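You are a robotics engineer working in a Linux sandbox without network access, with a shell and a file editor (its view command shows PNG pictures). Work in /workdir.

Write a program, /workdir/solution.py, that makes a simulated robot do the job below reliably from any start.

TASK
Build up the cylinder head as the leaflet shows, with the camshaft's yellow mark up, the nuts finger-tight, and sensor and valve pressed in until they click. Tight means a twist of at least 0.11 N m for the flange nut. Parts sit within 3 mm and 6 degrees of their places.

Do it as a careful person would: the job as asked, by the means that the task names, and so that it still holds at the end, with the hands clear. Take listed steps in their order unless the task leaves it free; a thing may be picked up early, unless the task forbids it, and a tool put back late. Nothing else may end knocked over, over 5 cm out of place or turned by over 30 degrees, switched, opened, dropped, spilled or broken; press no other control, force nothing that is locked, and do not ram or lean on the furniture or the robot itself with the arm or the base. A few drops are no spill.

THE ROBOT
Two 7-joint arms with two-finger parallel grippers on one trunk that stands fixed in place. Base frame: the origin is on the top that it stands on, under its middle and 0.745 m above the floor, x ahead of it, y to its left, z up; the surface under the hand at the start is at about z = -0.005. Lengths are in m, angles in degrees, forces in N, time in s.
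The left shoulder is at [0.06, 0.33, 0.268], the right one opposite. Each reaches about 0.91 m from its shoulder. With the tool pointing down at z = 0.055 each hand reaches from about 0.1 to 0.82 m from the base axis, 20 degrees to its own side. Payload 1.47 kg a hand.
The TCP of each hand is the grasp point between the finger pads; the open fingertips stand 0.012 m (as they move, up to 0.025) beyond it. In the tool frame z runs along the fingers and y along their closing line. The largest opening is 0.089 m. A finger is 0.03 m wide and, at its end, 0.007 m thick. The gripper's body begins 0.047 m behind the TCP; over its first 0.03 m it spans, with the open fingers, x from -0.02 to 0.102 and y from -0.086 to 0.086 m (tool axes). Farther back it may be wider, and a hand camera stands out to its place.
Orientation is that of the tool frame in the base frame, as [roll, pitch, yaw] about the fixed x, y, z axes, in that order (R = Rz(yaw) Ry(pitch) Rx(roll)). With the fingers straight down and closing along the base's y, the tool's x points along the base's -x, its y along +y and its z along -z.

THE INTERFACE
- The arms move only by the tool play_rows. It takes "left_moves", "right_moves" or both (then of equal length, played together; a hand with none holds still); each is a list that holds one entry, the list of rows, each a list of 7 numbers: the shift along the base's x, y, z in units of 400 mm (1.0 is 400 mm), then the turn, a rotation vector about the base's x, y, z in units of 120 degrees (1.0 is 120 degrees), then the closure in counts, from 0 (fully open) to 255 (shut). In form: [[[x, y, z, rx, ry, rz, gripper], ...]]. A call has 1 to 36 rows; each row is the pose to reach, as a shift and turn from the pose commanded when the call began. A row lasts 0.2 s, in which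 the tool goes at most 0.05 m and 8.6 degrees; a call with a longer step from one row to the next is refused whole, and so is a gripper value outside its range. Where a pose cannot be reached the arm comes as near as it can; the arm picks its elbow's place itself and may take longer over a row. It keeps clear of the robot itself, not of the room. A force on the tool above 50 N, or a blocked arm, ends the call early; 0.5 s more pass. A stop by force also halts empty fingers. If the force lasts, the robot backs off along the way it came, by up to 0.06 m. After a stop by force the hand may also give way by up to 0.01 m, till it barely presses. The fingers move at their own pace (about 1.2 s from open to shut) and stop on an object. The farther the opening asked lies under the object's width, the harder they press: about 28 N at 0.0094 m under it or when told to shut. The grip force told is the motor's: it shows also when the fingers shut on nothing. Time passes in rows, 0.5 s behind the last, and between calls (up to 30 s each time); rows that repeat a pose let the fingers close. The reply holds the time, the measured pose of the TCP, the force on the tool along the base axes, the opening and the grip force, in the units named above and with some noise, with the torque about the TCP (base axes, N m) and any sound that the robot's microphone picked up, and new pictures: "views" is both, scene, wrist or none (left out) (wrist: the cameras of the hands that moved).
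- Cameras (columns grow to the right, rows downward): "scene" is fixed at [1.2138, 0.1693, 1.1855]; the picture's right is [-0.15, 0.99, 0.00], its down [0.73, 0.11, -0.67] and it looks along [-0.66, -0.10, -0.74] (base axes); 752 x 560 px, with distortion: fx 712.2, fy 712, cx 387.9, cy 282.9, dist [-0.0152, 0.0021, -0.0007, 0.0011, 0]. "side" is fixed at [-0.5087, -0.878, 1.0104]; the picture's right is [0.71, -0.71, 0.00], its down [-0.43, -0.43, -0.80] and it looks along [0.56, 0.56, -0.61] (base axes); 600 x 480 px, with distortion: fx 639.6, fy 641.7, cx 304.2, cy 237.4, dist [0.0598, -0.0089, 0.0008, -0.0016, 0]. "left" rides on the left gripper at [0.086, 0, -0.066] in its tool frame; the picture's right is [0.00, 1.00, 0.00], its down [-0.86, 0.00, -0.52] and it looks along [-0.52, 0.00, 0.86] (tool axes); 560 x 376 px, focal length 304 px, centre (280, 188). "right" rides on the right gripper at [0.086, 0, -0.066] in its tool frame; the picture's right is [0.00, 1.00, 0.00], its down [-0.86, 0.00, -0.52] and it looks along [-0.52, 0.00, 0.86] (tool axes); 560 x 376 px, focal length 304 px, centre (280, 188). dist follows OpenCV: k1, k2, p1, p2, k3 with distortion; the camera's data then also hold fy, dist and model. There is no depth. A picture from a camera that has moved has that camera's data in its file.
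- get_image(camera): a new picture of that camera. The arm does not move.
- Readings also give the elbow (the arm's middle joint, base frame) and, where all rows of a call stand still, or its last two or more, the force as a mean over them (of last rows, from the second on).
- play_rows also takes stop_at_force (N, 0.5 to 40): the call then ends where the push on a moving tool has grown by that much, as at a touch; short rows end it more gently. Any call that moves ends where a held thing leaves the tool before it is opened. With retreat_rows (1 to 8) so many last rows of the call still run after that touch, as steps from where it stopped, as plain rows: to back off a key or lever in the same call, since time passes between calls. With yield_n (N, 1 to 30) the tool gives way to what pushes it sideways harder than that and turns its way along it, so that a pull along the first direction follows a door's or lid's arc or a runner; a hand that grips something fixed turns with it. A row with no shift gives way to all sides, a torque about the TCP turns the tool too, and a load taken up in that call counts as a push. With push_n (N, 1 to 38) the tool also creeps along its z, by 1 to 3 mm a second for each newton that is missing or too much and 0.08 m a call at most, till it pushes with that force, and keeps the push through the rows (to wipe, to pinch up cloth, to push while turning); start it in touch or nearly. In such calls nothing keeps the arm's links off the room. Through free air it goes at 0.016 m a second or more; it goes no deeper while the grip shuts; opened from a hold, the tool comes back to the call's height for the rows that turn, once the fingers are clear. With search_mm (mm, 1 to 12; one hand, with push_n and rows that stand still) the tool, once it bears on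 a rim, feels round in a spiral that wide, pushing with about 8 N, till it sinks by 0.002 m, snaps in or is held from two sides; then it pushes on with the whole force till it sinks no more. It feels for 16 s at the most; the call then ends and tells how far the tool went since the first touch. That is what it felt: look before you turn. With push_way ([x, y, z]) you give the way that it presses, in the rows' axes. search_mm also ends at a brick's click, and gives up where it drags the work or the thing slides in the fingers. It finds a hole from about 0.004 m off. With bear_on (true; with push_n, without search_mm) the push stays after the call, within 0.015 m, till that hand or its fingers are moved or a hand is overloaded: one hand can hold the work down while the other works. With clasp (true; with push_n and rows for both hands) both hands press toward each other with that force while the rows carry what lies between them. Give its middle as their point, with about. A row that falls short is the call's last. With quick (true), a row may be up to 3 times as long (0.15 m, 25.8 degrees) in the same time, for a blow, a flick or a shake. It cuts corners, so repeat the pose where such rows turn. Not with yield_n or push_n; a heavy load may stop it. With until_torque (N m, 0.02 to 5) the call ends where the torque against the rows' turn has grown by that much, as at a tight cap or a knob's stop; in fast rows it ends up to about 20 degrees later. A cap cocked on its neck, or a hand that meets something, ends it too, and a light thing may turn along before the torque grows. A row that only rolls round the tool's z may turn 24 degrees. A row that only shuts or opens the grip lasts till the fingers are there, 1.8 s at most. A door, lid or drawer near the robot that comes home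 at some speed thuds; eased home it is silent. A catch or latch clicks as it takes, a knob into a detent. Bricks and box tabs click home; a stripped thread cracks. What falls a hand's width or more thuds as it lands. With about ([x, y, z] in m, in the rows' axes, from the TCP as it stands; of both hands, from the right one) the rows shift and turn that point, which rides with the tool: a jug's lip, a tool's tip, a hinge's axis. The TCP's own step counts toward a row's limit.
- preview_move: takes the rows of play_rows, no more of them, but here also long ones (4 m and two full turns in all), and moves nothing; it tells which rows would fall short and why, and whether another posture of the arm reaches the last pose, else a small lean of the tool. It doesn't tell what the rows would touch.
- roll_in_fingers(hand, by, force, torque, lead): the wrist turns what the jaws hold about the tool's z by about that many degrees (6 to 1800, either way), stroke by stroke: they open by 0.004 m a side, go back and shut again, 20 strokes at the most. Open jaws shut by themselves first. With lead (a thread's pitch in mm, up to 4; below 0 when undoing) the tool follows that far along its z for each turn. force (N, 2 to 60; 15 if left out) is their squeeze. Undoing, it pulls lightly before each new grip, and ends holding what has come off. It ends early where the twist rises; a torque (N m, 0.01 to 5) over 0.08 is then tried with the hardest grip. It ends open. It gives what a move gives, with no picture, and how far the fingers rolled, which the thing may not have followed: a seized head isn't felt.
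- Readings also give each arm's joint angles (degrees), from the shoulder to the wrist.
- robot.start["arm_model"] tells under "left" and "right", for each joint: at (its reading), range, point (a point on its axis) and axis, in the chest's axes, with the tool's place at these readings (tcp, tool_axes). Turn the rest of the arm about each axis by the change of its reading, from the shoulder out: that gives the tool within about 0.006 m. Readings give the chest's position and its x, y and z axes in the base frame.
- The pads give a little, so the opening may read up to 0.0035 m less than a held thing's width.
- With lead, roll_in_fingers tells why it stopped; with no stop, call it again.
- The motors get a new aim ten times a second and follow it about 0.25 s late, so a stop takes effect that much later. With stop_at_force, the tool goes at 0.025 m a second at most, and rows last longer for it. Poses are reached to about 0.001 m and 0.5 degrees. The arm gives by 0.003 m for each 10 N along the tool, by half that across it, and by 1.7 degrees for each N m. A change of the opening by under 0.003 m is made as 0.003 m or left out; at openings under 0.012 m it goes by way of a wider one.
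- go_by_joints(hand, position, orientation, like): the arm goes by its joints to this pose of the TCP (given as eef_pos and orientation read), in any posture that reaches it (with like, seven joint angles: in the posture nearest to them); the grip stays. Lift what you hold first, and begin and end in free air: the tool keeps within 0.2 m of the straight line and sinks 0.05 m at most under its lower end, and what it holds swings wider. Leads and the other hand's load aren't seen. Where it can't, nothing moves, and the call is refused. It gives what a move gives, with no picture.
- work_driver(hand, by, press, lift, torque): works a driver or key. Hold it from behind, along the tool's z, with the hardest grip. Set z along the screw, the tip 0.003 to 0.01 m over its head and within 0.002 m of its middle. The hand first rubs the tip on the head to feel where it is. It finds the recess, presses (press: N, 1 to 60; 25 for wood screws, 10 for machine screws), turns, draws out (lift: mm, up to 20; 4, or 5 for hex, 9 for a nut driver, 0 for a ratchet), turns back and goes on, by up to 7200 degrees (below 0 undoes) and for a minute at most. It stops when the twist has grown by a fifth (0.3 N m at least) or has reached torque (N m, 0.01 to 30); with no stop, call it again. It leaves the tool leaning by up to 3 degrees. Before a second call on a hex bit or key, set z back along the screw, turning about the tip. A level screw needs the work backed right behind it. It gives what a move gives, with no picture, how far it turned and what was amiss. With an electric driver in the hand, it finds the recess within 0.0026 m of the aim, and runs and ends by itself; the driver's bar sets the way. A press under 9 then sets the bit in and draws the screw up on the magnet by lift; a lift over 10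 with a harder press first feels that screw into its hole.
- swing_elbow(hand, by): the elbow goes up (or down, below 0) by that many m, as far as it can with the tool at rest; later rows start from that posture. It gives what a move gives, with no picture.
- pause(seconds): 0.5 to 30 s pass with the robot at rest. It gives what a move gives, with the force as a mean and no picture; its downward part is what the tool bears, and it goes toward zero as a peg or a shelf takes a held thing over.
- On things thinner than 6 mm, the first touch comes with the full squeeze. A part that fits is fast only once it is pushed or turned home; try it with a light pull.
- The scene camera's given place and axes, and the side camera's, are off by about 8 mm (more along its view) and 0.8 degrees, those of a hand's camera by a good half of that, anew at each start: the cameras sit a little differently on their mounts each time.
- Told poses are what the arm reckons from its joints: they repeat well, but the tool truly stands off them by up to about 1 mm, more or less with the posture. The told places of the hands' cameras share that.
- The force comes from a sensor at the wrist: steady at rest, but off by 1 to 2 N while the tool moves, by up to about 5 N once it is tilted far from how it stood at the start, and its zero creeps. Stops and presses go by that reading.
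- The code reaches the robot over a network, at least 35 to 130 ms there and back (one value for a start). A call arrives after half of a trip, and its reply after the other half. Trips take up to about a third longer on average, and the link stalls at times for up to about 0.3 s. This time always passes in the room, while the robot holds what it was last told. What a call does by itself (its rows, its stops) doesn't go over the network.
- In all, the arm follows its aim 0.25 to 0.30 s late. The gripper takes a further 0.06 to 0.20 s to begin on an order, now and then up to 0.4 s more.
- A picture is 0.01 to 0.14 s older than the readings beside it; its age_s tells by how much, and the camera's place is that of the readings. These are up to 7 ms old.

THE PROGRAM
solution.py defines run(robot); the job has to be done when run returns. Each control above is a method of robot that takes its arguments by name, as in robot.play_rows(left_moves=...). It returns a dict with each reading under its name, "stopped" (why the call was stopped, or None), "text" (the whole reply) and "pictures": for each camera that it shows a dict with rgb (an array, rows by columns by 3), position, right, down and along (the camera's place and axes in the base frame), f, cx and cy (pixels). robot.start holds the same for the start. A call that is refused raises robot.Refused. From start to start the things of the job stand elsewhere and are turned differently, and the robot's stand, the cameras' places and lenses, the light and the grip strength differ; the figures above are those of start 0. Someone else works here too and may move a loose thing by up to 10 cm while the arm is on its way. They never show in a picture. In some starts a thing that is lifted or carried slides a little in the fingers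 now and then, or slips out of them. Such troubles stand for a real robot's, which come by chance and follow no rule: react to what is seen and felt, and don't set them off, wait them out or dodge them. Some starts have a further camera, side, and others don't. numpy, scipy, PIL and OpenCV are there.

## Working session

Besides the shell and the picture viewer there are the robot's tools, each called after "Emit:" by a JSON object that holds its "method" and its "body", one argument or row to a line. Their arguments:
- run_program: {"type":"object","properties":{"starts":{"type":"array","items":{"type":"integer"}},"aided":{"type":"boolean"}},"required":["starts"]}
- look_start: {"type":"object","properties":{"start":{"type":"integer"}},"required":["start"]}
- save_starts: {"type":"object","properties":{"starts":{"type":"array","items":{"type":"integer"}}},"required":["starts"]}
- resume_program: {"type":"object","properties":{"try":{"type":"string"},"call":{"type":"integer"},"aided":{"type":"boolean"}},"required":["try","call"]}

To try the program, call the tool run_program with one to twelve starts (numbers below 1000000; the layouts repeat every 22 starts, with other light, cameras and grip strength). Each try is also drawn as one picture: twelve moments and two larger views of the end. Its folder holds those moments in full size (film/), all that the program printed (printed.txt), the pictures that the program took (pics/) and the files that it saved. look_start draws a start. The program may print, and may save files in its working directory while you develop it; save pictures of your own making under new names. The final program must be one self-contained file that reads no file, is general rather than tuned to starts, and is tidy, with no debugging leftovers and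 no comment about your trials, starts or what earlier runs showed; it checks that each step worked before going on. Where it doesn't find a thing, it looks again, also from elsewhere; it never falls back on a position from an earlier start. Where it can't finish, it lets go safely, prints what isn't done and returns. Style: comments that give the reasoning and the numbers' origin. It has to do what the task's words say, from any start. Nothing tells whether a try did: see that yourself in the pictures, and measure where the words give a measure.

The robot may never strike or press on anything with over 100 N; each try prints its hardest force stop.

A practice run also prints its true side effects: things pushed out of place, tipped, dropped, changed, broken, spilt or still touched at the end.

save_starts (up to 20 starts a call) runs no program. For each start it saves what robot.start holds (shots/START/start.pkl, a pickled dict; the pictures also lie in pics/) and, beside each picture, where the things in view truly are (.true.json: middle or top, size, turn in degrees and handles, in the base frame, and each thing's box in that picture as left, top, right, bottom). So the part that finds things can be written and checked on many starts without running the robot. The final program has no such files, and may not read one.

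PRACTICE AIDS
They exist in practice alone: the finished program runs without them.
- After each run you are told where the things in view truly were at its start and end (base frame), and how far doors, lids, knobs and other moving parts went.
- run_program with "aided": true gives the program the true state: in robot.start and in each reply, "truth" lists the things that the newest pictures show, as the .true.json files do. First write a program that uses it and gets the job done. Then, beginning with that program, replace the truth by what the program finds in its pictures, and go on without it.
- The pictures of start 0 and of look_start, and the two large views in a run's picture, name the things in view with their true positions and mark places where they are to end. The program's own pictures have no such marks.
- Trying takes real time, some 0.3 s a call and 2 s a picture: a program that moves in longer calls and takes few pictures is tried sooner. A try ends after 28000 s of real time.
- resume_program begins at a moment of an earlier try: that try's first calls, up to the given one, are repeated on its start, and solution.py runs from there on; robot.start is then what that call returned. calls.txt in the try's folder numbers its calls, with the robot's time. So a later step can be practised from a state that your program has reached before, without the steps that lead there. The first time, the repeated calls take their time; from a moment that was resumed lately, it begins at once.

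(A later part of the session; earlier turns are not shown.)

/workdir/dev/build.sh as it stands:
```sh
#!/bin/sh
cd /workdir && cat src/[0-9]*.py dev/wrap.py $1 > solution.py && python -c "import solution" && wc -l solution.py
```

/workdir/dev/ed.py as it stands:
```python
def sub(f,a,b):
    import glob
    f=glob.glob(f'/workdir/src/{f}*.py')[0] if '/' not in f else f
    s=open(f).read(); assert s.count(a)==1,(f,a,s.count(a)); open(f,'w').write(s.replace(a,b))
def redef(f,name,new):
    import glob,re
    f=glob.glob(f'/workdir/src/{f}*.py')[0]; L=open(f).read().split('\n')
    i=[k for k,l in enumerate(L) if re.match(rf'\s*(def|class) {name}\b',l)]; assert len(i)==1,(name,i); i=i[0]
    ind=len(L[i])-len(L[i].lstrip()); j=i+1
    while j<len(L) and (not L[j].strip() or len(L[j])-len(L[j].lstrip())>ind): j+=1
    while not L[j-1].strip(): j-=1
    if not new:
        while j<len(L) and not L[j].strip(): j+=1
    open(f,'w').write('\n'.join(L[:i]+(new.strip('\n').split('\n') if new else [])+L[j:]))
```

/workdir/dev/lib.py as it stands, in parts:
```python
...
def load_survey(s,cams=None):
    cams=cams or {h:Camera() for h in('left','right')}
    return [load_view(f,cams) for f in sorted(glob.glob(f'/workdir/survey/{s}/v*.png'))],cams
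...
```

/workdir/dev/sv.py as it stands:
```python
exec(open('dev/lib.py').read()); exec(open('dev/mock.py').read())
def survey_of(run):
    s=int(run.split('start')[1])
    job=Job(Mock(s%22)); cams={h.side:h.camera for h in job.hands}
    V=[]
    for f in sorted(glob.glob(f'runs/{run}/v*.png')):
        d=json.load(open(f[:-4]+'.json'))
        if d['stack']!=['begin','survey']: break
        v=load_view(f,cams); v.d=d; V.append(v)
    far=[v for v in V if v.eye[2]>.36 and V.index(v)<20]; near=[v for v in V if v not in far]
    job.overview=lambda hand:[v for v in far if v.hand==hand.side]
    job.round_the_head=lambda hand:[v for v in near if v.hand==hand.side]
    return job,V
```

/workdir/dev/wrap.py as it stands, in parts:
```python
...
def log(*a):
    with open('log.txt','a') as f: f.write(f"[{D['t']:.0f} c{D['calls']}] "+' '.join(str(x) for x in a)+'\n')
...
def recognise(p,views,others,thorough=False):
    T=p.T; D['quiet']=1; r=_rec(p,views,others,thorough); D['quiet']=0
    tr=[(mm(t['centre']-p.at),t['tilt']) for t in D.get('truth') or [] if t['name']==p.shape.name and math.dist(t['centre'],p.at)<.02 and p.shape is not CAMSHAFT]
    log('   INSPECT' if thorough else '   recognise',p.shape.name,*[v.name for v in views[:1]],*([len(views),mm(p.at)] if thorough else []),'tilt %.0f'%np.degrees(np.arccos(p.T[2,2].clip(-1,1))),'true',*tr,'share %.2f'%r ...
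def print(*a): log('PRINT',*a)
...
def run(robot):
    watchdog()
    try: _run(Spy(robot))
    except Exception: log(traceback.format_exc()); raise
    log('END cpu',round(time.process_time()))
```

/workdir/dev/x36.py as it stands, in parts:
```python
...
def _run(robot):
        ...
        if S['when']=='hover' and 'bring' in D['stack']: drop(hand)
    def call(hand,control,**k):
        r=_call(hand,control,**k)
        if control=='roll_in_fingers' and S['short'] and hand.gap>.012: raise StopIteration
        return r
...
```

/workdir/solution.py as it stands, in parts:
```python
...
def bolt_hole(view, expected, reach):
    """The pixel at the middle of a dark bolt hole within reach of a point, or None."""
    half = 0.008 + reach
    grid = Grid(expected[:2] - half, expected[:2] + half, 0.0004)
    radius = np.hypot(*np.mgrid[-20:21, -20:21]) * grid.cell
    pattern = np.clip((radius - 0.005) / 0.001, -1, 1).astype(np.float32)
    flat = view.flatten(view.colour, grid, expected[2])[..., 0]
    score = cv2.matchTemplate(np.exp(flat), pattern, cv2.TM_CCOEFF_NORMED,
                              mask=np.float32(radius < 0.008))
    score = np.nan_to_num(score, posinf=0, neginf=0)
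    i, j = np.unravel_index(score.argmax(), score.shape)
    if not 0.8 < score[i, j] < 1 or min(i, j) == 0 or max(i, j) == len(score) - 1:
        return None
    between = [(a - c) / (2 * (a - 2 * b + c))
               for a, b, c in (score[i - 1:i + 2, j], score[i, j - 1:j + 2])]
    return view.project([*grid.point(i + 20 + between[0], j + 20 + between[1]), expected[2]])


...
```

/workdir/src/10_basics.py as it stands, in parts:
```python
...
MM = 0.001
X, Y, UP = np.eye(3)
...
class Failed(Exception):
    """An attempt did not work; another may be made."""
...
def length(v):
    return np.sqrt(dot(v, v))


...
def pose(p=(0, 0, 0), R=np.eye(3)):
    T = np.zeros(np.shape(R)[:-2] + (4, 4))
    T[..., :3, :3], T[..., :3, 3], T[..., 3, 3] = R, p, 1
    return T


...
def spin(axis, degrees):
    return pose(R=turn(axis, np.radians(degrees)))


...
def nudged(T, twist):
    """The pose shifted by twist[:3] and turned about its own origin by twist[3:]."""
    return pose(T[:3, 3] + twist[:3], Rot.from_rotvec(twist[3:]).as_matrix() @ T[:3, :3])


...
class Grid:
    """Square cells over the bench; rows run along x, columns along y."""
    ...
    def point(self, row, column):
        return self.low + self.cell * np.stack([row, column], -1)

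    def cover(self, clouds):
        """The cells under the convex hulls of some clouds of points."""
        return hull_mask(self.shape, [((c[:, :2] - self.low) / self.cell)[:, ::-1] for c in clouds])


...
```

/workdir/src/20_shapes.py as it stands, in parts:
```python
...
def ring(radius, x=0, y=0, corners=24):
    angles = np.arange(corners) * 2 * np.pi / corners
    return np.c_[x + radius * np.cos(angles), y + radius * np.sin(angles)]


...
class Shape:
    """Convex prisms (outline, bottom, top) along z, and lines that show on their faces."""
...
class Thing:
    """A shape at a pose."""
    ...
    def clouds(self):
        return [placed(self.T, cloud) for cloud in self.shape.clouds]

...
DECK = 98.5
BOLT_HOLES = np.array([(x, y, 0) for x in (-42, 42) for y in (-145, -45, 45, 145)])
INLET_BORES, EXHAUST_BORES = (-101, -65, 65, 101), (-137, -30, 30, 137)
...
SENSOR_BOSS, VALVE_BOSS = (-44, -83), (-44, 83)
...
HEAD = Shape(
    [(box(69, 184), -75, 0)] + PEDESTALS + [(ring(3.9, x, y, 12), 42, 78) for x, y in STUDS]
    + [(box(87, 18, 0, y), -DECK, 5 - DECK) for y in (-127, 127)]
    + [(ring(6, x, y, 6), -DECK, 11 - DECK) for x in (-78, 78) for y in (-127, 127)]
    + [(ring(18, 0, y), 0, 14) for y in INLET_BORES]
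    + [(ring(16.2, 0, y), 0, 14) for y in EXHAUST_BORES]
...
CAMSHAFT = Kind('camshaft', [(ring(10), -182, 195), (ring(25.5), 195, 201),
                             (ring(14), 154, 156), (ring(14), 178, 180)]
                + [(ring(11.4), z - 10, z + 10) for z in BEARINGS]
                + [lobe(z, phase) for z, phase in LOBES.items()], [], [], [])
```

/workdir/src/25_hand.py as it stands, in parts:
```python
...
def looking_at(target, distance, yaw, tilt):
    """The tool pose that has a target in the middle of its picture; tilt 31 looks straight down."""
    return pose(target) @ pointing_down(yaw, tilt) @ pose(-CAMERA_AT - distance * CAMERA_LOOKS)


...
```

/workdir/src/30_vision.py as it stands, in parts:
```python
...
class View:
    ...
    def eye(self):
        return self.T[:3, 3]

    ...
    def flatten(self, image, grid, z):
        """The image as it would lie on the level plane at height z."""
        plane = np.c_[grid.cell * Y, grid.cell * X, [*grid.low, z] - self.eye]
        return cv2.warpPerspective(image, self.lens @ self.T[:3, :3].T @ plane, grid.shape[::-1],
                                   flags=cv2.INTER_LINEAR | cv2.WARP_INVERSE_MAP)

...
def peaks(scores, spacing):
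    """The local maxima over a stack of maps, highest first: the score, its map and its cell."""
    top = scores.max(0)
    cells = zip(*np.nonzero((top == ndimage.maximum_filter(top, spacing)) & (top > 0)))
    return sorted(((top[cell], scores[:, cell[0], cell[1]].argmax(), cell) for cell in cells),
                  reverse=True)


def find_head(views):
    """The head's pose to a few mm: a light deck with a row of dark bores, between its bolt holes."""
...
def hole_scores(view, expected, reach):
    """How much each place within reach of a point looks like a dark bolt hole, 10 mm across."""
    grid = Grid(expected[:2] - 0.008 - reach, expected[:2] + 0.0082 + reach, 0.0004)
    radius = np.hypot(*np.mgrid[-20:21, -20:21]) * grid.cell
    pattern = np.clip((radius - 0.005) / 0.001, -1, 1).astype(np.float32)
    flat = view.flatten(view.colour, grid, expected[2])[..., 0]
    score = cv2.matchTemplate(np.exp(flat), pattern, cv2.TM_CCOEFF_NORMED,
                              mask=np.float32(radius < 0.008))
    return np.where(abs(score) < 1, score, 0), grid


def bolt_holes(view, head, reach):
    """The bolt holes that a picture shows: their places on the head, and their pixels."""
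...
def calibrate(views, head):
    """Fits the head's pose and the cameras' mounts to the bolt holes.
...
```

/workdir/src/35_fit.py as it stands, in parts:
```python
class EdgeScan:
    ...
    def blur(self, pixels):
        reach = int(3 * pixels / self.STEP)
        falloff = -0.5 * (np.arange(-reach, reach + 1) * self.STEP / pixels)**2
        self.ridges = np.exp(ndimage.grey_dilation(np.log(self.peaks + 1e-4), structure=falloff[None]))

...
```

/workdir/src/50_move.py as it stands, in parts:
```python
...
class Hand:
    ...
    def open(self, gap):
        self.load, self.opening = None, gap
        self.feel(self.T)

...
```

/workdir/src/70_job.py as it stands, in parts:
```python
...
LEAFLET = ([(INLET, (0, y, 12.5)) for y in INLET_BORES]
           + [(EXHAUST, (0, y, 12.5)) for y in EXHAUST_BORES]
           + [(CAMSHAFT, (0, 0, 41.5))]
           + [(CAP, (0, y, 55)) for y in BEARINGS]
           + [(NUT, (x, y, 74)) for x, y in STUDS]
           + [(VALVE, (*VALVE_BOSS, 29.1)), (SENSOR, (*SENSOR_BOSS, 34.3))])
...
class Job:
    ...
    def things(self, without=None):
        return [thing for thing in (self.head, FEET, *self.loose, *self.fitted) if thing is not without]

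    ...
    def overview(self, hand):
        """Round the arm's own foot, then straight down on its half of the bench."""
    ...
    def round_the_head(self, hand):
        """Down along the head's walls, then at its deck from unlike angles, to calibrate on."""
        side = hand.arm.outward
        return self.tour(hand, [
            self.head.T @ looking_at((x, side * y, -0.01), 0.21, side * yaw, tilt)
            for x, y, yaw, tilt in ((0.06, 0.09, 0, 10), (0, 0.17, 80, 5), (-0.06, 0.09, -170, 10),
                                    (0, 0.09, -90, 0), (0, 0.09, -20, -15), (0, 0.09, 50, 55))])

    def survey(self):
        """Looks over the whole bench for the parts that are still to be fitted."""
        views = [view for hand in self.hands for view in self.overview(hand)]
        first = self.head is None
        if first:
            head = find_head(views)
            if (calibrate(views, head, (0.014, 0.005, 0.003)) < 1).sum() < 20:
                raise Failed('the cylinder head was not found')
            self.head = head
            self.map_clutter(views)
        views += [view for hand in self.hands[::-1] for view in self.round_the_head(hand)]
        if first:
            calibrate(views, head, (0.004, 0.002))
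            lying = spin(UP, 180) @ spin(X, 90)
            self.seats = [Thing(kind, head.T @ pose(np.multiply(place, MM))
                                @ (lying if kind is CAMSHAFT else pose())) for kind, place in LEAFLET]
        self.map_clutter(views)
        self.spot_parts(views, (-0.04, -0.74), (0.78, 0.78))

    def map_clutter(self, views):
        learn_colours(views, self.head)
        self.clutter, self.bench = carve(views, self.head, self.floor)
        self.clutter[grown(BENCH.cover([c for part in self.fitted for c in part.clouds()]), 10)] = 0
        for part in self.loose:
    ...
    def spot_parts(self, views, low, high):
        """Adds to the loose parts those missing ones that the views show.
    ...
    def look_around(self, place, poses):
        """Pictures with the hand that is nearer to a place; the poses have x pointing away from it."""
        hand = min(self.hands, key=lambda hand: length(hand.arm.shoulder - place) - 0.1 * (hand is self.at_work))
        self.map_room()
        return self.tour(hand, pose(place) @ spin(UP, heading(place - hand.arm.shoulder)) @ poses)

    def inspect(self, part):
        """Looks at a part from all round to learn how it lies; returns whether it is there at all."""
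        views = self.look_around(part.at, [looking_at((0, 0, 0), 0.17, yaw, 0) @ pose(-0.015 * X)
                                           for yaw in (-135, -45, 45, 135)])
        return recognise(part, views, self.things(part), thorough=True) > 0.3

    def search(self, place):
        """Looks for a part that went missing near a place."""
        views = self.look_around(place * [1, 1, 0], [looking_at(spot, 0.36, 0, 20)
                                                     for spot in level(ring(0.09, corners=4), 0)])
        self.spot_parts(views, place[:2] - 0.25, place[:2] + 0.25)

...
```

```bash
cd /workdir; cat > /tmp/e.py <<'E'
exec(open('dev/ed.py').read())
sub('30','0.0082 + reach','0.008 + reach')
redef('70','survey','''
    def survey(self):
        """Looks over the whole bench for the parts that are still to be fitted."""
        views = [view for hand in self.hands for view in self.overview(hand)]
        if not self.seats:
            for hand in self.hands:
                hand.camera.mount = np.zeros(6)
            head = find_head(views)
            if calibrate(views, head).total() < 12:
                raise Failed('the cylinder head was not found')
            self.head = head
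            self.map_clutter(views)
        views += [view for hand in self.hands[::-1] for view in self.round_the_head(hand)]
        if not self.seats:
            holes = calibrate(views, head)
            if min(holes[hand.camera] for hand in self.hands) < 10:
                raise Failed("the hands' cameras do not agree on where the head is")
            lying = spin(UP, 180) @ spin(X, 90)
            self.seats = [Thing(kind, head.T @ pose(np.multiply(place, MM))
                                @ (lying if kind is CAMSHAFT else pose())) for kind, place in LEAFLET]
        self.map_clutter(views)
        self.spot_parts(views, (-0.04, -0.74), (0.78, 0.78))
''')
E
python /tmp/e.py; cat > dev/t11.py <<'E'
exec(open('dev/sv.py').read())
rng=np.random.default_rng(1)
for run in sys.argv[1:]:
    if 'start' in run: job,V=survey_of(run); cams=[h.camera for h in job.hands]
    else: V,c=load_survey(int(run)); cams=list(c.values())
    far=V[:20]; t=time.process_time()
    head=find_head(far); a=head.at; c1=calibrate(far,head); c2=calibrate(V,head); ref=head.T; true=[v.T for v in V]
    print(run,((a-head.at)*1e3).round(),[c1[c] for c in cams],[c2[c] for c in cams],[((c.mount[:3]*1000).round().tolist(),np.degrees(c.mount[3:]).round(1).tolist()) for c in cams],round(time.process_time()-t,1),end=' ')
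    for k in range(3):
        err={c:np.r_[rng.normal(0,[.006,.006,.012]),np.radians(rng.normal(0,.5,3))] for c in cams}
        for c in cams: c.mount=np.zeros(6)
        for v,T in zip(V,true): v.told=T@nudged(np.eye(4),err[v.camera])
        head=find_head(far); c1=calibrate(far,head); e1=length(head.at-ref[:3,3]); c2=calibrate(V,head)
        print('|',c1.total(),'%.1f'%(e1*1e3),min(c2[c] for c in cams),'%.1f'%(1e3*length(head.at-ref[:3,3])),end=' ')
    print(flush=True)
E
(timeout 550 python dev/t11.py $(ls runs | grep ^036) 100 102 103 > /tmp/a.txt 2>&1 &  timeout 550 python dev/t11.py 8 9 12 13 14 17 18 19 20 21 106 111 112 115 116 > /tmp/b.txt 2>&1; wait); cat /tmp/a.txt /tmp/b.txt
```

```text
036_start22 [ 1.  0. -0.] [25, 23] [49, 47] [([-3.0, -3.0, -11.0], [-0.5, 0.1, -0.5]), ([-1.0, 1.0, 10.0], [-0.2, 0.2, 0.0])] 3.5 | 47 0.4 47 0.0 | 48 0.5 47 0.0 | 48 0.5 47 0.0 
036_start23 [-7. -1.  2.] [37, 14] [58, 24] [([-3.0, -7.0, -17.0], [-0.4, -0.1, 0.1]), ([-3.0, -3.0, -1.0], [0.2, -0.0, 0.2])] 4.1 | 51 0.6 24 0.0 | 51 0.6 24 0.0 | 51 0.5 24 0.0 
036_start24 [-0. -2.  2.] [32, 17] [56, 38] [([-1.0, 0.0, 0.0], [-0.0, 0.2, 0.0]), ([1.0, -4.0, 3.0], [0.3, 0.2, -0.3])] 3.9 | 49 0.4 38 0.0 | 49 0.3 38 0.0 | 49 0.3 38 0.0 
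036_start25 [ 4. -8. -1.] [25, 18] [51, 40] [([-2.0, 2.0, 3.0], [-0.2, 0.4, -0.1]), ([1.0, -1.0, 14.0], [-0.8, 0.1, 0.4])] 3.7 | 43 0.7 40 0.0 | 19 85.3 19 84.0 | 43 0.7 40 0.0 
036_start26 [ 3. -4. -3.] [33, 18] [58, 42] [([-2.0, -0.0, 4.0], [0.3, 0.6, 0.1]), ([-3.0, -5.0, 1.0], [-0.4, -0.6, -0.0])] 4.0 | 51 0.4 42 0.0 | 51 0.4 42 0.0 | 51 0.4 42 0.0 
036_start27 [ 2. -1.  0.] [35, 17] [59, 42] [([1.0, 1.0, 0.0], [-0.0, -0.0, 0.3]), ([-1.0, -1.0, 6.0], [-0.0, 0.4, 0.3])] 3.5 | 52 0.6 42 0.0 | 52 0.5 42 0.0 | 0 471.4 0 471.4 
036_start28 [ 1. 19. -5.] [18, 26] [41, 47] [([-4.0, -0.0, 6.0], [-0.2, 0.7, -0.4]), ([6.0, 3.0, 8.0], [-0.4, 0.5, 0.2])] 3.8 | 23 84.6 19 84.0 | 23 84.6 19 84.0 | 45 0.8 41 0.0 
036_start29 [ 0. -1.  0.] [19, 35] [41, 59] [([-2.0, -4.0, 3.0], [0.2, -0.0, -0.2]), ([1.0, 1.0, -12.0], [-0.2, -0.4, -0.2])] 3.9 | 54 0.2 41 0.0 | 54 0.2 41 0.0 | 54 0.2 41 0.0 
036_start32 [  0. -11.   0.] [41, 5] [66, 18] [([1.0, 2.0, 6.0], [0.5, 0.6, -0.0]), ([3.0, -5.0, 6.0], [0.2, 0.4, -0.9])] 3.6 | 46 0.6 18 0.0 | 46 0.6 18 0.0 | 46 0.6 18 0.0 
036_start33 [ 5. 15. -3.] [9, 34] [34, 58] [([2.0, 5.0, 6.0], [-0.6, -0.5, -0.5]), ([-1.0, 3.0, 13.0], [0.2, 0.2, 0.2])] 3.9 | 43 0.1 34 0.0 | 42 0.1 34 0.0 | 43 0.1 34 0.0 
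036_start37 [ 2.  0. -1.] [18, 28] [42, 53] [([1.0, 2.0, -3.0], [0.1, -0.5, 0.1]), ([1.0, 3.0, 6.0], [0.3, 0.1, 0.1])] 3.8 | 1 383.3 0 404.5 | 46 0.7 42 0.0 | 46 0.7 42 0.0 
036_start38 [ 0. -3.  4.] [37, 14] [59, 34] [([-4.0, -1.0, 9.0], [0.1, 0.1, -0.3]), ([-4.0, -3.0, -4.0], [0.2, -0.2, 0.5])] 3.6 | 51 0.6 34 0.0 | 42 0.6 34 0.0 | 51 0.6 34 0.0 
100 [-5.  1. -0.] [24, 25] [42, 49] [([-5.0, -1.0, -1.0], [0.5, -0.0, 0.0]), ([2.0, -1.0, -4.0], [-0.0, 0.7, -0.0])] 3.8 | 47 0.4 43 0.0 | 49 0.5 42 0.0 | 49 0.5 42 0.0 
102 [-4. -2.  2.] [34, 16] [52, 40] [([-1.0, -3.0, 1.0], [0.1, 0.0, -0.0]), ([2.0, -3.0, -9.0], [0.0, 0.2, -0.5])] 3.9 | 50 0.9 40 0.0 | 51 0.9 40 0.0 | 51 1.0 40 0.0 
103 [ 1.  1. -0.] [27, 22] [49, 46] [([4.0, -4.0, -5.0], [0.1, -0.1, -0.2]), ([-2.0, -1.0, -5.0], [0.2, -0.0, -0.6])] 4.1 | 50 0.3 46 0.0 | 43 16.8 46 0.0 | 50 0.3 46 0.0 
8 [ 1. -0.  2.] [40, 25] [40, 25] [([-0.0, 2.0, -4.0], [-0.2, -0.1, -0.2]), ([-0.0, 6.0, -0.0], [-0.1, 0.0, -0.2])] 3.9 | 65 0.0 25 0.0 | 65 0.0 25 0.0 | 65 0.0 25 0.0 
9 [ 1.  3. -6.] [38, 24] [38, 24] [([-2.0, 1.0, 3.0], [0.2, 0.2, -0.4]), ([4.0, -2.0, 8.0], [-0.6, -0.3, 0.3])] 3.8 | 62 0.0 24 0.0 | 62 0.0 24 0.0 | 62 0.0 24 0.0 
12 [-0. -1. -1.] [33, 34] [33, 34] [([-1.0, -1.0, 0.0], [0.4, -0.4, -0.1]), ([-2.0, -3.0, 6.0], [-0.1, -0.3, 0.2])] 3.6 | 67 0.0 33 0.0 | 67 0.0 33 0.0 | 67 0.0 33 0.0 
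13 [ 1. -4. -2.] [32, 38] [32, 38] [([-3.0, -1.0, -2.0], [0.1, -0.1, -0.4]), ([-3.0, 2.0, -10.0], [0.3, 0.6, -0.2])] 3.8 | 70 0.0 32 0.0 | 70 0.0 32 0.0 | 70 0.0 32 0.0 
14 [ 2. -0.  3.] [39, 25] [39, 25] [([1.0, 2.0, -1.0], [0.0, -0.3, 0.1]), ([3.0, -5.0, -10.0], [0.0, 0.7, 0.2])] 3.7 | 64 0.0 25 0.0 | 64 0.0 25 0.0 | 64 0.0 25 0.0 
17 [-1. -4. -5.] [26, 28] [26, 28] [([-2.0, -1.0, 2.0], [-0.2, 0.5, 0.1]), ([2.0, -3.0, -10.0], [0.4, 0.0, -0.6])] 3.2 | 54 0.1 26 0.1 | 54 0.0 26 0.0 | 54 0.0 26 0.0 
18 [ 2. -1.  2.] [33, 32] [33, 32] [([-4.0, 1.0, 4.0], [0.4, 0.3, 0.6]), ([1.0, -1.0, -7.0], [-0.4, -0.2, -0.2])] 4.0 | 65 0.0 32 0.0 | 65 0.0 32 0.0 | 65 0.0 32 0.0 
19 [ 2. -2. -3.] [22, 39] [22, 39] [([-2.0, 2.0, -9.0], [-0.3, 0.1, -0.2]), ([-1.0, 3.0, -4.0], [0.0, 0.6, 0.2])] 3.8 | 61 0.0 22 0.0 | 61 0.1 22 0.1 | 61 0.1 22 0.1 
20 [ 1. -1.  5.] [43, 18] [43, 18] [([2.0, 0.0, 6.0], [-0.1, 0.2, 0.2]), ([2.0, -1.0, -3.0], [0.5, -0.2, -0.3])] 3.7 | 61 0.0 18 0.0 | 61 0.0 18 0.0 | 61 0.0 18 0.0 
21 [-2. -0.  2.] [34, 24] [34, 24] [([-4.0, -1.0, -5.0], [0.4, 0.2, 0.2]), ([-1.0, -0.0, -4.0], [-0.3, -0.2, 0.3])] 3.4 | 58 0.0 24 0.0 | 58 0.0 24 0.0 | 58 0.0 24 0.0 
106 [ 5.  1. -5.] [20, 31] [43, 55] [([-3.0, 1.0, 3.0], [-0.0, -0.0, 0.1]), ([-2.0, 2.0, -1.0], [-0.3, 0.0, -0.1])] 4.0 | 0 561.5 0 561.5 | 51 0.9 43 0.0 | 51 0.9 43 0.0 
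111 [  5. -12.  -3.] [11, 34] [35, 51] [([4.0, 3.0, 2.0], [-0.1, -0.5, -0.4]), ([3.0, -0.0, 6.0], [-0.0, 0.3, 0.3])] 3.7 | 17 85.1 15 84.0 | 45 0.6 35 0.0 | 45 0.6 35 0.0 
112 [-0. -1. -0.] [24, 27] [24, 27] [([-1.0, -1.0, 1.0], [0.4, -0.4, -0.1]), ([-3.0, -2.0, 6.0], [-0.1, -0.2, 0.2])] 3.2 | 51 0.0 24 0.0 | 52 0.1 24 0.1 | 52 0.1 24 0.1 
115 [ 7. -3. -1.] [15, 32] [29, 48] [([2.0, -6.0, 0.0], [-0.5, 0.4, -0.3]), ([-8.0, 0.0, -7.0], [-0.7, -0.2, 0.6])] 4.1 | 47 1.0 29 0.0 | 47 1.0 29 0.0 | 48 1.0 29 0.0 
116 [3. 3. 4.] [40, 12] [61, 29] [([2.0, -2.0, 4.0], [-0.0, 0.4, 0.2]), ([4.0, 3.0, 2.0], [-0.3, 0.1, -0.0])] 3.7 | 52 0.8 29 0.0 | 52 0.7 29 0.0 | 52 0.8 29 0.0 
```

```bash
cd /workdir; cat > /tmp/e.py <<'E'
exec(open('dev/ed.py').read())
redef('30','find_head','''
def guess_head(views):
    """Poses in which the head may stand: it shows as a light deck with a row of dark bores."""
    grid, z = Grid((0.12, -0.6), (0.78, 0.6), 0.003), (DECK - 5) * MM
    total, count = np.zeros(grid.shape, np.float32), np.full(grid.shape, 1e-3, np.float32)
    for view in views:
        usable = (~view.fingers).astype(np.float32)
        light = view.colour[..., 0] - np.median(view.colour[..., 0])
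        total += view.flatten(light * usable, grid, z)
        count += view.flatten(usable, grid, z)
    patch = Grid((-0.06, -0.165), (0.06, 0.165), grid.cell)
    dark = Shape([(ring(13, 0, y), 0, 0) for y in INLET_BORES + EXHAUST_BORES]
                 + [(ring(6, x, y), 0, 0) for x, y in [*BOLT_HOLES[:, :2], SENSOR_BOSS, VALVE_BOSS]])
    yaws = range(-30, 31)
    scores = np.array([
        cv2.matchTemplate(total / count, cv2.blur(pattern, (3, 3)), cv2.TM_CCOEFF) for pattern in
        (np.float32(~patch.cover(Thing(dark, spin(UP, yaw)).clouds())) for yaw in yaws)])
    return [pose((*grid.point(*cell) - patch.low, z)) @ spin(UP, yaws[best])
            for _, best, cell in peaks(scores, 15)[:5]]


def find_head(views):
    """The head to within 2 cm. Until they are calibrated, each camera has its own idea of that."""
    def holes_seen(T):
        return sum(len(bolt_holes(view, Thing(HEAD, T), 0.03)[0]) for view in views)

    guesses = [T for _, own in itertools.groupby(views, lambda view: view.camera) for T in guess_head(own)]
    # The two rows of bolt holes look alike and lie 84 mm apart.
    best = max(guesses, key=holes_seen)
    return Thing(HEAD, max((best @ pose(shift * X) for shift in (0, -0.084, 0.084)), key=holes_seen))
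''')
E
python /tmp/e.py; (timeout 560 python dev/t11.py $(ls runs | grep ^036) 100 102 103 > /tmp/a.txt 2>&1 &  timeout 560 python dev/t11.py 8 9 12 13 14 17 18 19 20 21 106 111 112 115 116 > /tmp/b.txt 2>&1; wait); cat /tmp/a.txt /tmp/b.txt | sed 's/\[(.*)\]//'
```

```text
036_start22 [-2. -3. -0.] [25, 23] [49, 47]  6.2 | 47 0.4 47 0.0 | 48 0.5 47 0.0 | 48 0.5 47 0.0 
036_start23 [-7. -1.  2.] [37, 14] [58, 24]  6.2 | 51 0.6 24 0.0 | 51 0.6 24 0.0 | 51 0.5 24 0.0 
036_start24 [-0. -2.  2.] [32, 17] [56, 38]  6.1 | 49 0.4 38 0.0 | 49 0.3 38 0.0 | 49 0.3 38 0.0 
036_start25 [ 4. -8. -1.] [25, 18] [51, 40]  6.3 | 43 0.7 40 0.0 | 3 122.5 3 115.0 | 43 0.7 40 0.0 
036_start26 [ -0. -13.  -3.] [33, 18] [58, 42]  6.1 | 51 0.4 42 0.0 | 51 0.4 42 0.0 | 51 0.4 42 0.0 
036_start27 [ 5. -4.  0.] [35, 17] [59, 42]  6.2 | 52 0.6 42 0.0 | 52 0.5 42 0.0 | 52 0.6 42 0.0 
036_start28 [ 1. 16. -5.] [18, 26] [41, 47]  6.4 | 44 0.9 41 0.0 | 44 0.9 41 0.0 | 45 0.8 41 0.0 
036_start29 [ 3. -1.  0.] [19, 35] [41, 59]  5.9 | 54 0.2 41 0.0 | 47 18.9 41 0.0 | 54 0.2 41 0.0 
036_start32 [  0. -11.   0.] [41, 5] [66, 18]  5.7 | 46 0.6 18 0.0 | 46 0.6 18 0.0 | 46 0.6 18 0.0 
036_start33 [ 5. 15. -3.] [9, 34] [34, 58]  6.0 | 43 0.1 34 0.0 | 42 0.1 34 0.0 | 43 0.1 34 0.0 
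036_start37 [ 2.  6. -1.] [18, 28] [42, 53]  6.0 | 46 0.7 42 0.0 | 46 0.7 42 0.0 | 46 0.7 42 0.0 
036_start38 [ 0. -3.  4.] [37, 14] [59, 34]  5.5 | 51 0.6 34 0.0 | 51 0.6 34 0.0 | 51 0.6 34 0.0 
100 [-5. -5. -0.] [24, 25] [42, 49]  6.7 | 47 0.4 43 0.0 | 49 0.5 42 0.0 | 49 0.5 42 0.0 
102 [-4. -5.  2.] [34, 16] [52, 40]  6.2 | 50 0.9 40 0.0 | 51 0.9 40 0.0 | 51 0.9 40 0.0 
103 [ 1.  4. -0.] [27, 22] [49, 46]  6.4 | 50 0.3 46 0.0 | 43 16.8 46 0.0 | 50 0.3 46 0.0 
8 [4. 3. 2.] [40, 25] [40, 25]  6.8 | 65 0.0 25 0.0 | 65 0.0 25 0.0 | 0 362.6 0 362.6 
9 [ 1. -3. -6.] [38, 24] [38, 24]  6.9 | 62 0.0 24 0.0 | 62 0.0 24 0.0 | 62 0.0 24 0.0 
12 [ -3. -13.  -1.] [33, 34] [33, 34]  6.8 | 67 0.0 33 0.0 | 67 0.0 33 0.0 | 67 0.0 33 0.0 
13 [ 1. -1. -2.] [32, 38] [32, 38]  7.1 | 70 0.0 32 0.0 | 70 0.0 32 0.0 | 70 0.0 32 0.0 
14 [ 2. -3.  3.] [39, 25] [39, 25]  6.6 | 64 0.0 25 0.0 | 64 0.0 25 0.0 | 64 0.0 25 0.0 
17 [-1. -4. -5.] [26, 28] [26, 28]  5.8 | 54 0.1 26 0.1 | 54 0.0 26 0.0 | 54 0.0 26 0.0 
18 [ 2. -7.  2.] [33, 32] [33, 32]  7.0 | 65 0.0 32 0.0 | 65 0.0 32 0.0 | 65 0.0 32 0.0 
19 [ 2.  1. -3.] [22, 39] [22, 39]  6.8 | 61 0.0 22 0.0 | 61 0.1 22 0.1 | 61 0.1 22 0.1 
20 [ 1. -1.  5.] [43, 18] [43, 18]  6.7 | 61 0.0 18 0.0 | 61 0.0 18 0.0 | 61 0.0 18 0.0 
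21 [-2. -3.  2.] [34, 24] [34, 24]  6.0 | 58 0.0 24 0.0 | 58 0.0 24 0.0 | 58 0.0 24 0.0 
106 [ 5.  4. -5.] [20, 31] [43, 55]  6.8 | 51 0.9 43 0.0 | 51 0.9 43 0.0 | 51 0.9 43 0.0 
111 [ 2. 12. -3.] [11, 34] [35, 51]  6.0 | 45 0.6 35 0.0 | 45 0.6 35 0.0 | 45 0.6 35 0.0 
112 [ 3. -1. -0.] [24, 27] [24, 27]  5.4 | 51 0.0 24 0.0 | 52 0.1 24 0.1 | 52 0.1 24 0.1 
115 [ 7. -3. -1.] [15, 32] [29, 48]  6.6 | 47 1.0 29 0.0 | 47 1.0 29 0.0 | 48 1.0 29 0.0 
116 [3. 3. 4.] [40, 12] [61, 29]  5.9 | 52 0.8 29 0.0 | 52 0.7 29 0.0 | 52 0.8 29 0.0 
```

```bash
cd /workdir; cat src/50_move.py
```

```text
# ---------------------------------------------------------------------------- moving a hand

# From this height over its goal, the hand has a last look and then goes straight down.
HOVER = 0.075


class Hand:
    """One arm with its gripper and camera. The load is what it holds, placed in the tool's frame."""

    def __init__(self, robot, side):
        self.robot, self.side, self.reply = robot, side, robot.start
        self.arm, self.camera = Arm(robot.start, side), Camera()
        self.opening, self.load, self.other = self.gap, None, None
        # Only one arm works at a time; the other one reckons with this posture.
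        self.resting = self.joints

    def reading(self, name):
        return np.array(self.reply[f'{self.side}_{name}'])

    @property
    def T(self):
        return pose(self.reading('eef_pos'),
                    Rot.from_euler('xyz', self.reading('orientation'), degrees=True).as_matrix())

    @property
    def gap(self):
        return float(self.reading('finger_gap'))

    @property
    def joints(self):
        return self.reading('joint angles')

    @property
    def held(self):
        return Thing(self.load.shape, self.T @ self.load.T)

    def holding(self, load):
        """A copy of the hand with another load, to plan with."""
        twin = copy.copy(self)
        twin.load = load
        return twin

    def call(self, control, **arguments):
        """Runs a control and returns why it stopped, if it did."""
        self.reply = getattr(self.robot, control)(**arguments)
        stopped = self.reply['stopped'] or ''
        if self.load and ('left the tool' in stopped or self.gap < 0.005):
            part, self.load = self.held, None
            raise Lost(f'the {part.shape.name} slipped out of the fingers', part.at)
        return stopped

    def rows(self, T, step):
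        """A straight move. It starts from the measured pose, so it mends what the last one missed."""
        here = self.T
        shift, swing = (T - here)[:3, 3], Rot.from_matrix((T @ inverse(here))[:3, :3]).as_rotvec(True)
        count = int(min(max(length(shift) / step, length(swing) / 7) + 1, 36))
        return {f'{self.side}_moves': [[
            np.r_[share * shift / 0.4, share * swing / 120, 255 * max(1 - self.opening / FULL_GAP, 0)]
            .tolist() for share in np.arange(1, count + 1) / count]]}

    def feel(self, T, step=0.005, **how):
        """Moves in a way that may meet something; returns why it stopped, if it did."""
        rows = self.rows(T, step)
        if length((T - self.T)[:3, 3]) > 0.02:
            short = re.findall(r'short by ([.\d]+) m and ([.\d]+)', self.robot.preview_move(**rows)['text'])
            if (np.array(short, float).reshape(-1, 2) > (0.003, 2)).any():
                raise Failed('the arm cannot go straight there')
        return self.call('play_rows', **rows, **how)

    def move(self, T, step=0.03):
        if self.feel(T, step):
            raise Failed('the hand met something')

    def lower(self, T, step):
        """Goes down to a pose, or until it touches; returns how far above the pose it is then."""
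        self.feel(T, step, stop_at_force=5)
        return (self.T - T)[2, 3]

    def press(self, force, depth):
        """Presses down up to a force, by some depth at most; returns whether it heard a click.

        The arm gives 0.3 to 0.8 mm for each newton, so a step of 1.2 mm adds 4 N at most. Under
        the load it also bends sideways, which would jam a plug, so each step yields to that.
        """
        unloaded, start = self.reading('ft_force'), self.T
        asked = push = gone = np.zeros(3)
        for _ in range(int((depth + force * 0.8 * MM) / 0.0012) + 1):
            step = np.r_[push[:2] * 0.2 * MM, -0.0012]
            self.feel(pose(step) @ self.T)
            asked, gone = asked + step, (self.T - start)[:3, 3]
            push, clicked = self.reading('ft_force') - unloaded, self.heard('snap|click')
            if clicked or push[2] > force or -gone[2] > depth:
                break
        self.feel(pose(gone - asked) @ self.T)
        return clicked

    def heard(self, sounds):
        return bool(re.search(f'heard:.*({sounds})', self.reply['text']))

    def open(self, gap):
        self.load, self.opening = None, gap
        self.feel(self.T)

    def look(self):
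        # A row that stands still lets the arm settle first: pictures are older than readings.
        self.feel(self.T, views='wrist')
        return View(self.reply['pictures'][self.side], self.camera, self.T, self.gap)

    def swept_by_load(self):
        """Points on the load. The camshaft can pivot in the jaws until it meets the gripper, at 35 degrees."""
        if not self.load:
            return np.zeros((0, 3))
        sag = 35 * np.sign(self.load.T[0, 2]) * (self.load.shape is CAMSHAFT)
        return np.concatenate([placed(spin(Y, angle) @ self.load.T, self.load.shape.corners[::7])
                               for angle in {0, sag}])

    def clearance(self, tools, room):
        points = np.r_[skin(round(self.gap, 2), 0.012), self.swept_by_load()]
        return room.clearance(placed(tools, points)).min(-1)

    def slack(self, postures, room):
        """How much nearer the arm might come to anything, in each posture.

        The controller keeps an arm up to 28 mm from itself and the trunk, as they are modelled
        here, and up to 42 mm from the other arm.
        """
        arm, other = self.arm, (self.other.arm.balls(self.other.resting), self.other.arm.radii)
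        balls, outer = arm.balls(postures), arm.link > 2
        shoulder = balls[:, arm.link < 2], arm.radii[arm.link < 2]
        carried = placed(arm.tool(postures), self.swept_by_load())
        gaps = [(room.clearance(balls) - arm.radii - 0.012)[:, outer & (arm.link < 6)]]
        for own, body, margin in ((outer, TRUNK, 0.028), (outer, other, 0.042), (arm.link > 4, shoulder, 0.028)):
            gaps += [distance_to(balls[:, own], *body) - arm.radii[own] - margin,
                     distance_to(carried, *body) - 0.012]
        return np.concatenate(gaps, 1).min(1)

    def posture(self, T, room, near=None):
        """The easiest clear posture for a pose, or the nearest to another, and its cost."""
        postures, best = self.arm.postures(T), (None, np.inf)
        cost = self.arm.strain(postures, T) if near is None else length(postures - near)
        for batch in np.split(cost.argsort(), range(4, len(cost), 40)):
            if not len(batch) or best[1] < cost[batch[0]]:
                break
            slack = self.slack(postures[batch], room)
            total = np.where(slack > 0, cost[batch] + 3000 * np.maximum(0.015 - slack, 0), np.inf)
            if total.min() < best[1]:
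                best = postures[batch[total.argmin()]], total.min()
        return best

    def stance(self, T, room):
        """The posture in free air from which the arm gets smoothly down to a pose, or None."""
        (below, cost), top = self.posture(T, room), self.free_air(raised(T, HOVER), room)
        for step in np.linspace(T, top, 2 + int((top - T)[2, 3] / 0.04))[1:]:
            above = self.posture(step, room, below)[0] if cost < 150 else None
            if above is None or self.arm.sweep(below, above) > 0.08:
                return None
            below = above
        return below

    def free_air(self, T, room):
        """The pose, raised until hand and load have 25 mm of room."""
        for height in np.arange(0, 0.6, 0.02):
            if self.clearance(raised(T, height), room) >= 0.025:
                return raised(T, height)
        raise Failed('there is no free air above the place')

    def travel(self, T, room, stance=None):
        """Goes straight up into free air, and from there by the joints to the free air over a pose."""
        if stance is None:
            stance = self.posture(self.free_air(T, room), room)[0]
        if stance is None:
            raise Failed('the place is out of reach')
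        if self.clearance(self.T, room) < 0.02:
            self.move(self.free_air(self.T, room), 0.02)
        self.swing(stance, room)

    def swing(self, goal, room):
        """Takes the shortest clear chain of joint moves through postures high over the bench."""
        ends = [self.joints, goal]
        steps = np.r_[np.outer((0.05, 0.11, 0.16, 0.22, 0.32), UP), level(ring(0.12, corners=5), 0.05)]
        stations = [self.posture(pose(step) @ self.arm.tool(end), room, end)
                    for end in ends for step in steps]
        stations += [self.posture(raised(self.outstretched(yaw, 0.36), height), room)
                     for yaw in range(-120, 121, 30) for height in {0, -0.17 * bool(self.load)}]
        postures = np.array(ends + [posture for posture, cost in stations if cost < np.inf])
        # Each stop on the way costs as much as 25 degrees of travel. A load is carried no higher
        # than the head demands: a part that falls from higher up may bounce off the bench.
        stop = 12.5 + 1000 * bool(self.load) * np.maximum(self.arm.tool(postures)[:, 2, 3] - 0.24, 0)
        cost = length((postures[:, None] - postures) * [1, 2, 1, 1, 0.5, 0.5, 0.2]) + stop + stop[:, None]
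        here = refusals = 0
        while here != 1:
            following = dijkstra(cost, indices=1, return_predecessors=True)[1]
            if following[here] < 0 or refusals > 3:
                raise Failed('there is no clear way')
            a = here
            while a != 1 and self.way_is_clear(postures[a], postures[following[a]], room):
                a = following[a]
            if a == 1 and self.go_by_joints(postures[following[here]]):
                here = following[here]
            else:
                a, refusals = (here, refusals + 1) if a == 1 else (a, refusals)
                cost[a, following[a]] = cost[following[a], a] = np.inf
                postures[here] = self.joints

    def outstretched(self, yaw, radius):
        """A pose high over the bench, in the direction yaw from the shoulder."""
        place = self.arm.shoulder + turn(UP, np.radians(yaw)) @ [radius, 0, 0.15]
        return pose(place) @ pointing_down(yaw)

    def way_is_clear(self, start, goal, room):
        """From a tight spot, any way will do on which it gets no tighter."""
        postures = np.linspace(start, goal, 3 + int(abs(goal - start).max() / 2))
        return all(spare.min() > min(spare[0], 0) - MM for spare in (
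            self.clearance(self.arm.tool(postures), room) - 0.015, self.slack(postures, room)))

    def go_by_joints(self, goal):
        """Turns all joints evenly to a posture; returns whether the controller went along.

        On a wide or sagging arc, or a long move through odd postures, it may seek a posture and
        a way of its own, blind to the room. Such moves are cut into pieces.
        """
        def in_one_piece(postures, points):
            bulge = length(points - np.linspace(points[0], points[-1], len(points))).max()
            odd = postures[:, 5].min() < 25 or abs(postures[:, 4]).max() > 70
            return (bulge < 0.17 and points[:, 2].min() > points[[0, -1], 2].min() - 0.035
                    and not (odd and np.ptp(postures, axis=0).max() > 22))

        postures, most = np.linspace(self.joints, goal, 33), 32
        while len(postures) > 1 and most:
            tools = self.arm.tool(postures[:most + 1])
            end = max((k for k in range(1, len(tools))
                       if in_one_piece(postures[:k + 1], tools[:k + 1, :3, 3])), default=1)
            try:
                stopped = self.call(
                    'go_by_joints', hand=self.side, position=tools[end, :3, 3].tolist(),
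                    orientation=Rot.from_matrix(tools[end, :3, :3]).as_euler('xyz', True).tolist(),
                    like=postures[end].tolist())
            except self.robot.Refused:
                most = end // 2
                continue
            if stopped or abs(self.joints - postures[end]).max() > 60:
                raise Failed('the arm did not get where it was sent')
            postures = postures[end:]
        return len(postures) == 1
```

```bash
cd /workdir; cat dev/plan.py; cat dev/mock.py; grep -n "def looking_at" -A12 src/*.py; cat > /tmp/e.py <<'E'
exec(open('dev/ed.py').read())
sub('30','def guess_head(views):','def guess_head(views, z):')
sub('30',"grid, z = Grid((0.12, -0.6), (0.78, 0.6), 0.003), (DECK - 5) * MM","grid = Grid((0.12, -0.6), (0.78, 0.6), 0.003)")
sub('30',"in peaks(scores, 15)[:5]]","in peaks(scores, 15)[:3]]")
sub('30',"""    guesses = [T for _, own in itertools.groupby(views, lambda view: view.camera) for T in guess_head(own)]
""","""    # The bench lies about 5 mm below the origin; stand and cameras add some 15 mm either way.
    guesses = [T for camera in {view.camera for view in views} for floor in (-20, -5, 10)
               for T in guess_head([view for view in views if view.camera is camera], (floor + DECK) * MM)]
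""")
redef('70','inspect','''
    def inspect(self, part):
        """Looks at a part from all round to learn how it lies; returns whether it is there at all."""
        poses = [looking_at((0, 0, 0), 0.17, yaw, 0) @ pose(-0.015 * X) for yaw in (-135, -45, 45, 135)]
        views = []
        # Close to its own foot, an arm has to lean in from outside.
        for lean in (0, 20, 35):
            if len(views) < 3:
                views += self.look_around(part.at, spin(Y, lean) @ poses)
        return bool(views) and recognise(part, views, self.things(part), thorough=True) > 0.3
''')
sub('dev/x36.py',"""    def call(hand,control,**k):
        r=_call(hand,control,**k)
        if control=='roll_in_fingers' and S['short'] and hand.gap>.012""","""    def call(h,control,**k):
        r=_call(h,control,**k)
        if control=='roll_in_fingers' and S['short'] and h.gap>.012""")
sub('dev/wrap.py',"except Exception: log(traceback.format_exc()); raise","except Exception: log('CRASH',traceback.format_exc())")
E
python /tmp/e.py
```

```text
exec(open('dev/lib.py').read()); exec(open('dev/mock.py').read())
KINDS={k.name:k for k in(INLET,EXHAUST,CAP,NUT,SENSOR,VALVE,CAMSHAFT)}
class M2(Mock):
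    width=0
    def play_rows(s,views=None,stop_at_force=None,push_n=None,search_mm=None,push_way=None,**k):
        r=Mock.play_rows(s,**k); h='left' if 'left_moves' in k else 'right'
        if r[h+'_finger_gap']<s.width: r[h+'_finger_gap']=s.width; s.held=True
        elif getattr(s,'held',0): s.width=0; s.held=False
        r['text']='heard: snap'; r['stopped']=None; return r
    def roll_in_fingers(s,hand,**k):
        s.r=dict(s.r); s.r['text']='rose to the torque'; s.r[hand+'_finger_gap']=.021; s.width=0; s.held=False; return s.r
def restore(s):
    st=pickle.load(open(f'dev/st/{s}.pkl','rb')); job=Job(M2(s)); job.head=Thing(HEAD,st['head'])
    job.clutter,job.bench,job.tall=st['clutter'],st['bench'],st['tall']
    job.loose=[Thing(KINDS[n],T) for n,T in st['loose']]; job.seats=[Thing(KINDS[n],T) for n,T in st['seats']]
    job.map_room()
    for h in job.hands: job.park(h)
    return job
def ypr(T):
    z=T[:3,2]; return f'yaw {heading(np.cross(-UP,T[:3,1])*-1):.0f} lean {np.degrees(np.arccos(min(1,-z[2])))*np.sign(-T[2,0]+1e-6):.0f}'
real_rec=recognise; real_inspect=Job.inspect
if __name__=='__main__': recognise=lambda *a,**k:1
HT=[]
real_fit=fit; Hand.look=lambda s:None
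fit=lambda *a,**k:(1,100); Job.square_up=lambda *a:0; Job.check_camshaft=lambda *a:0; Job.tighten=lambda s,h,T:s.let_go(h,.02)
_pick,_lay,_bring=Job.pick,Job.lay_down,Job.bring
VERB=len(sys.argv)==2
def pick(s,part,hand,g):
    s.map_room(part); c=s.crowding(g)
    if VERB or c>60: print('  pick',part.shape.name,part.at.round(3),hand.side,ypr(g.T),'open+',round((g.opening-g.width)*1e3),'crowd',round(c))
    o=Hand.open
    def op(h,gap):
        if gap==0 and h is hand and length(h.T[:3,3]-g.T[:3,3])<.01: h.robot.width=g.width
        o(h,gap)
    Hand.open=op
    try:_pick(s,part,hand,g)
    finally: Hand.open=o
def lay(s,hand,T): print('  LAY',hand.load.shape.name,T[:3,3].round(3),ypr(T)); _lay(s,hand,T)
def bring(s,seat,hand):
    T=_bring(s,seat,hand)
    if VERB: print('  into',ypr(T),'crowd',round(s.crowding(Option(T,hand.gap+.007))),hand.joints.round(),'cpu',round(time.process_time()))
    return T
Job.pick,Job.lay_down,Job.bring=pick,lay,bring
_go=Hand.go_by_joints; _sw=Hand.swing; CUR=[]
def go(h,goal):
    if h.load: CUR.append(placed(h.arm.tool(np.linspace(h.joints,goal,20)),h.load.at[None])[:,0,2].max())
    return _go(h,goal)
def sw(h,*a):
    CUR.clear(); _sw(h,*a)
    if h.load: HT.append((round(max(CUR)*100),len(CUR)))
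Hand.go_by_joints,Hand.swing=go,sw
if __name__=='__main__':
  for s in map(int,sys.argv[1:]):
    t=time.process_time(); job=restore(s); print('layout',s)
    def nosurvey(): raise Failed('survey')
    job.survey=nosurvey
    for seat in job.seats:
        try: job.install(seat)
        except Failed as e:
            if 'boss' not in str(e): print('  FAILED',seat.shape.name,seat.at.round(3),e)
            for h in job.hands: h.open(.05)
            if seat not in job.fitted: job.fitted.append(seat)
    c=Counter(job.hands[0].robot.calls); print('  cpu',round(time.process_time()-t),dict(c),'H',*sorted(h for h,_ in HT)[8:],'legs',sum(n for _,n in HT),flush=True)
def load_state(path):
    st=pickle.load(open('/workdir/runs/'+path,'rb')); n=int(re.search(r'start(\d+)',path)[1])
    job=Job(M2(n%22)); job.head=Thing(HEAD,st['head']); job.clutter,job.bench,job.tall=st['clutter'],st['bench'],st['tall']
    job.loose=[Thing(KINDS[n],T) for n,T in st['loose']]; job.seats=[Thing(KINDS[n],T) for n,T in st['seats']]; job.fitted=[job.seats[k] for k in st['fitted']]
    for h,c in zip(job.hands,st['cams']): h.camera.__dict__.update(c)
    job.map_room()
    for h in job.hands: job.park(h)
    return job
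def run_views(run,last=None):
    job=load_state(run+'/state00.pkl'); cams={h.side:h.camera for h in job.hands}
    for f in sorted(glob.glob(f'/workdir/runs/{run}/v*.png')):
        d=json.load(open(f[:-4]+'.json'))
        if last is None or d['stack'][-1] in last:
            v=load_view(f,cams); v.d=d; yield job,v
class Mock:
    class Refused(Exception): pass
    def __init__(s,n):
        s.n=n; s.start=pickle.load(open(f'/workdir/shots/{n}/start.pkl','rb')); s.r=dict(s.start); s.A={h:Arm(s.start,h) for h in('left','right')}
        s.q={h:np.array(s.start[h+'_joint angles']) for h in s.A}; s.calls=[]
        s.V=[(json.load(open(f[:-4]+'.json')),f) for f in sorted(glob.glob(f'/workdir/survey/{n}/v*.png'))]
    def rep(s,h):
        T=s.A[h].tool(s.q[h]); s.r=dict(s.r); s.r.update({h+'_eef_pos':T[:3,3].tolist(),h+'_orientation':Rot.from_matrix(T[:3,:3]).as_euler('xyz',True).tolist(),h+'_joint angles':s.q[h].tolist()}); return s.r
    def preview_move(s,**k): return {'text':'every row is in reach'}
    def play_rows(s,views=None,**k):
        h='left' if 'left_moves' in k else 'right'; T=s.A[h].tool(s.q[h])
        for r in k[h+'_moves'][0][-1:]:
            Q=s.A[h].postures(nudged(T,np.r_[np.array(r[:3])*.4,np.radians(r[3:6])*120]))
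            s.q[h]=Q[length(Q-s.q[h]).argmin()]
        s.rep(h); s.r[h+'_finger_gap']=FULL_GAP*(1-r[6]/255); s.calls.append('r')
        if views:
            e=placed(s.A[h].tool(s.q[h]),CAMERA_AT); c,f=min((v for v in s.V if v[0]['hand']==h),key=lambda v:length(v[0]['position']-e))
            s.r['pictures']={h:{**{k:c[k] for k in('position','right','down','along','f','cx','cy')},'rgb':cv2.imread(f)[:,:,::-1]}}
        return s.r
    def go_by_joints(s,hand,position,orientation,like):
        P=s.A[hand].tool(np.linspace(s.q[hand],like,20))[:,:3,3]; d=unit(P[-1]-P[0])
        if length(np.cross(P-P[0],d)).max()>.2 or P[:,2].min()<min(P[0,2],P[-1,2])-.05: s.calls.append('X'); raise s.Refused
        s.q[hand]=np.array(like); s.calls.append('J'); return s.rep(hand)
src/25_hand.py:7:def looking_at(target, distance, yaw, tilt):
src/25_hand.py-8-    """The tool pose that has a target in the middle of its picture; tilt 31 looks straight down."""
src/25_hand.py-9-    return pose(target) @ pointing_down(yaw, tilt) @ pose(-CAMERA_AT - distance * CAMERA_LOOKS)
src/25_hand.py-10-
src/25_hand.py-11-
src/25_hand.py-12-def fingertip(gap):
src/25_hand.py-13-    """How far the fingertips stand beyond the TCP: each finger swings on a 55 mm link."""
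src/25_hand.py-14-    return np.sqrt(0.055**2 - (gap / 2 - 0.009)**2) - 0.030
src/25_hand.py-15-
src/25_hand.py-16-
src/25_hand.py-17-def jaws(gap):
src/25_hand.py-18-    """Both fingers with their linkage, in the tool's frame."""
src/25_hand.py-19-    inner, tip = gap / 2 / MM, fingertip(gap) / MM
```

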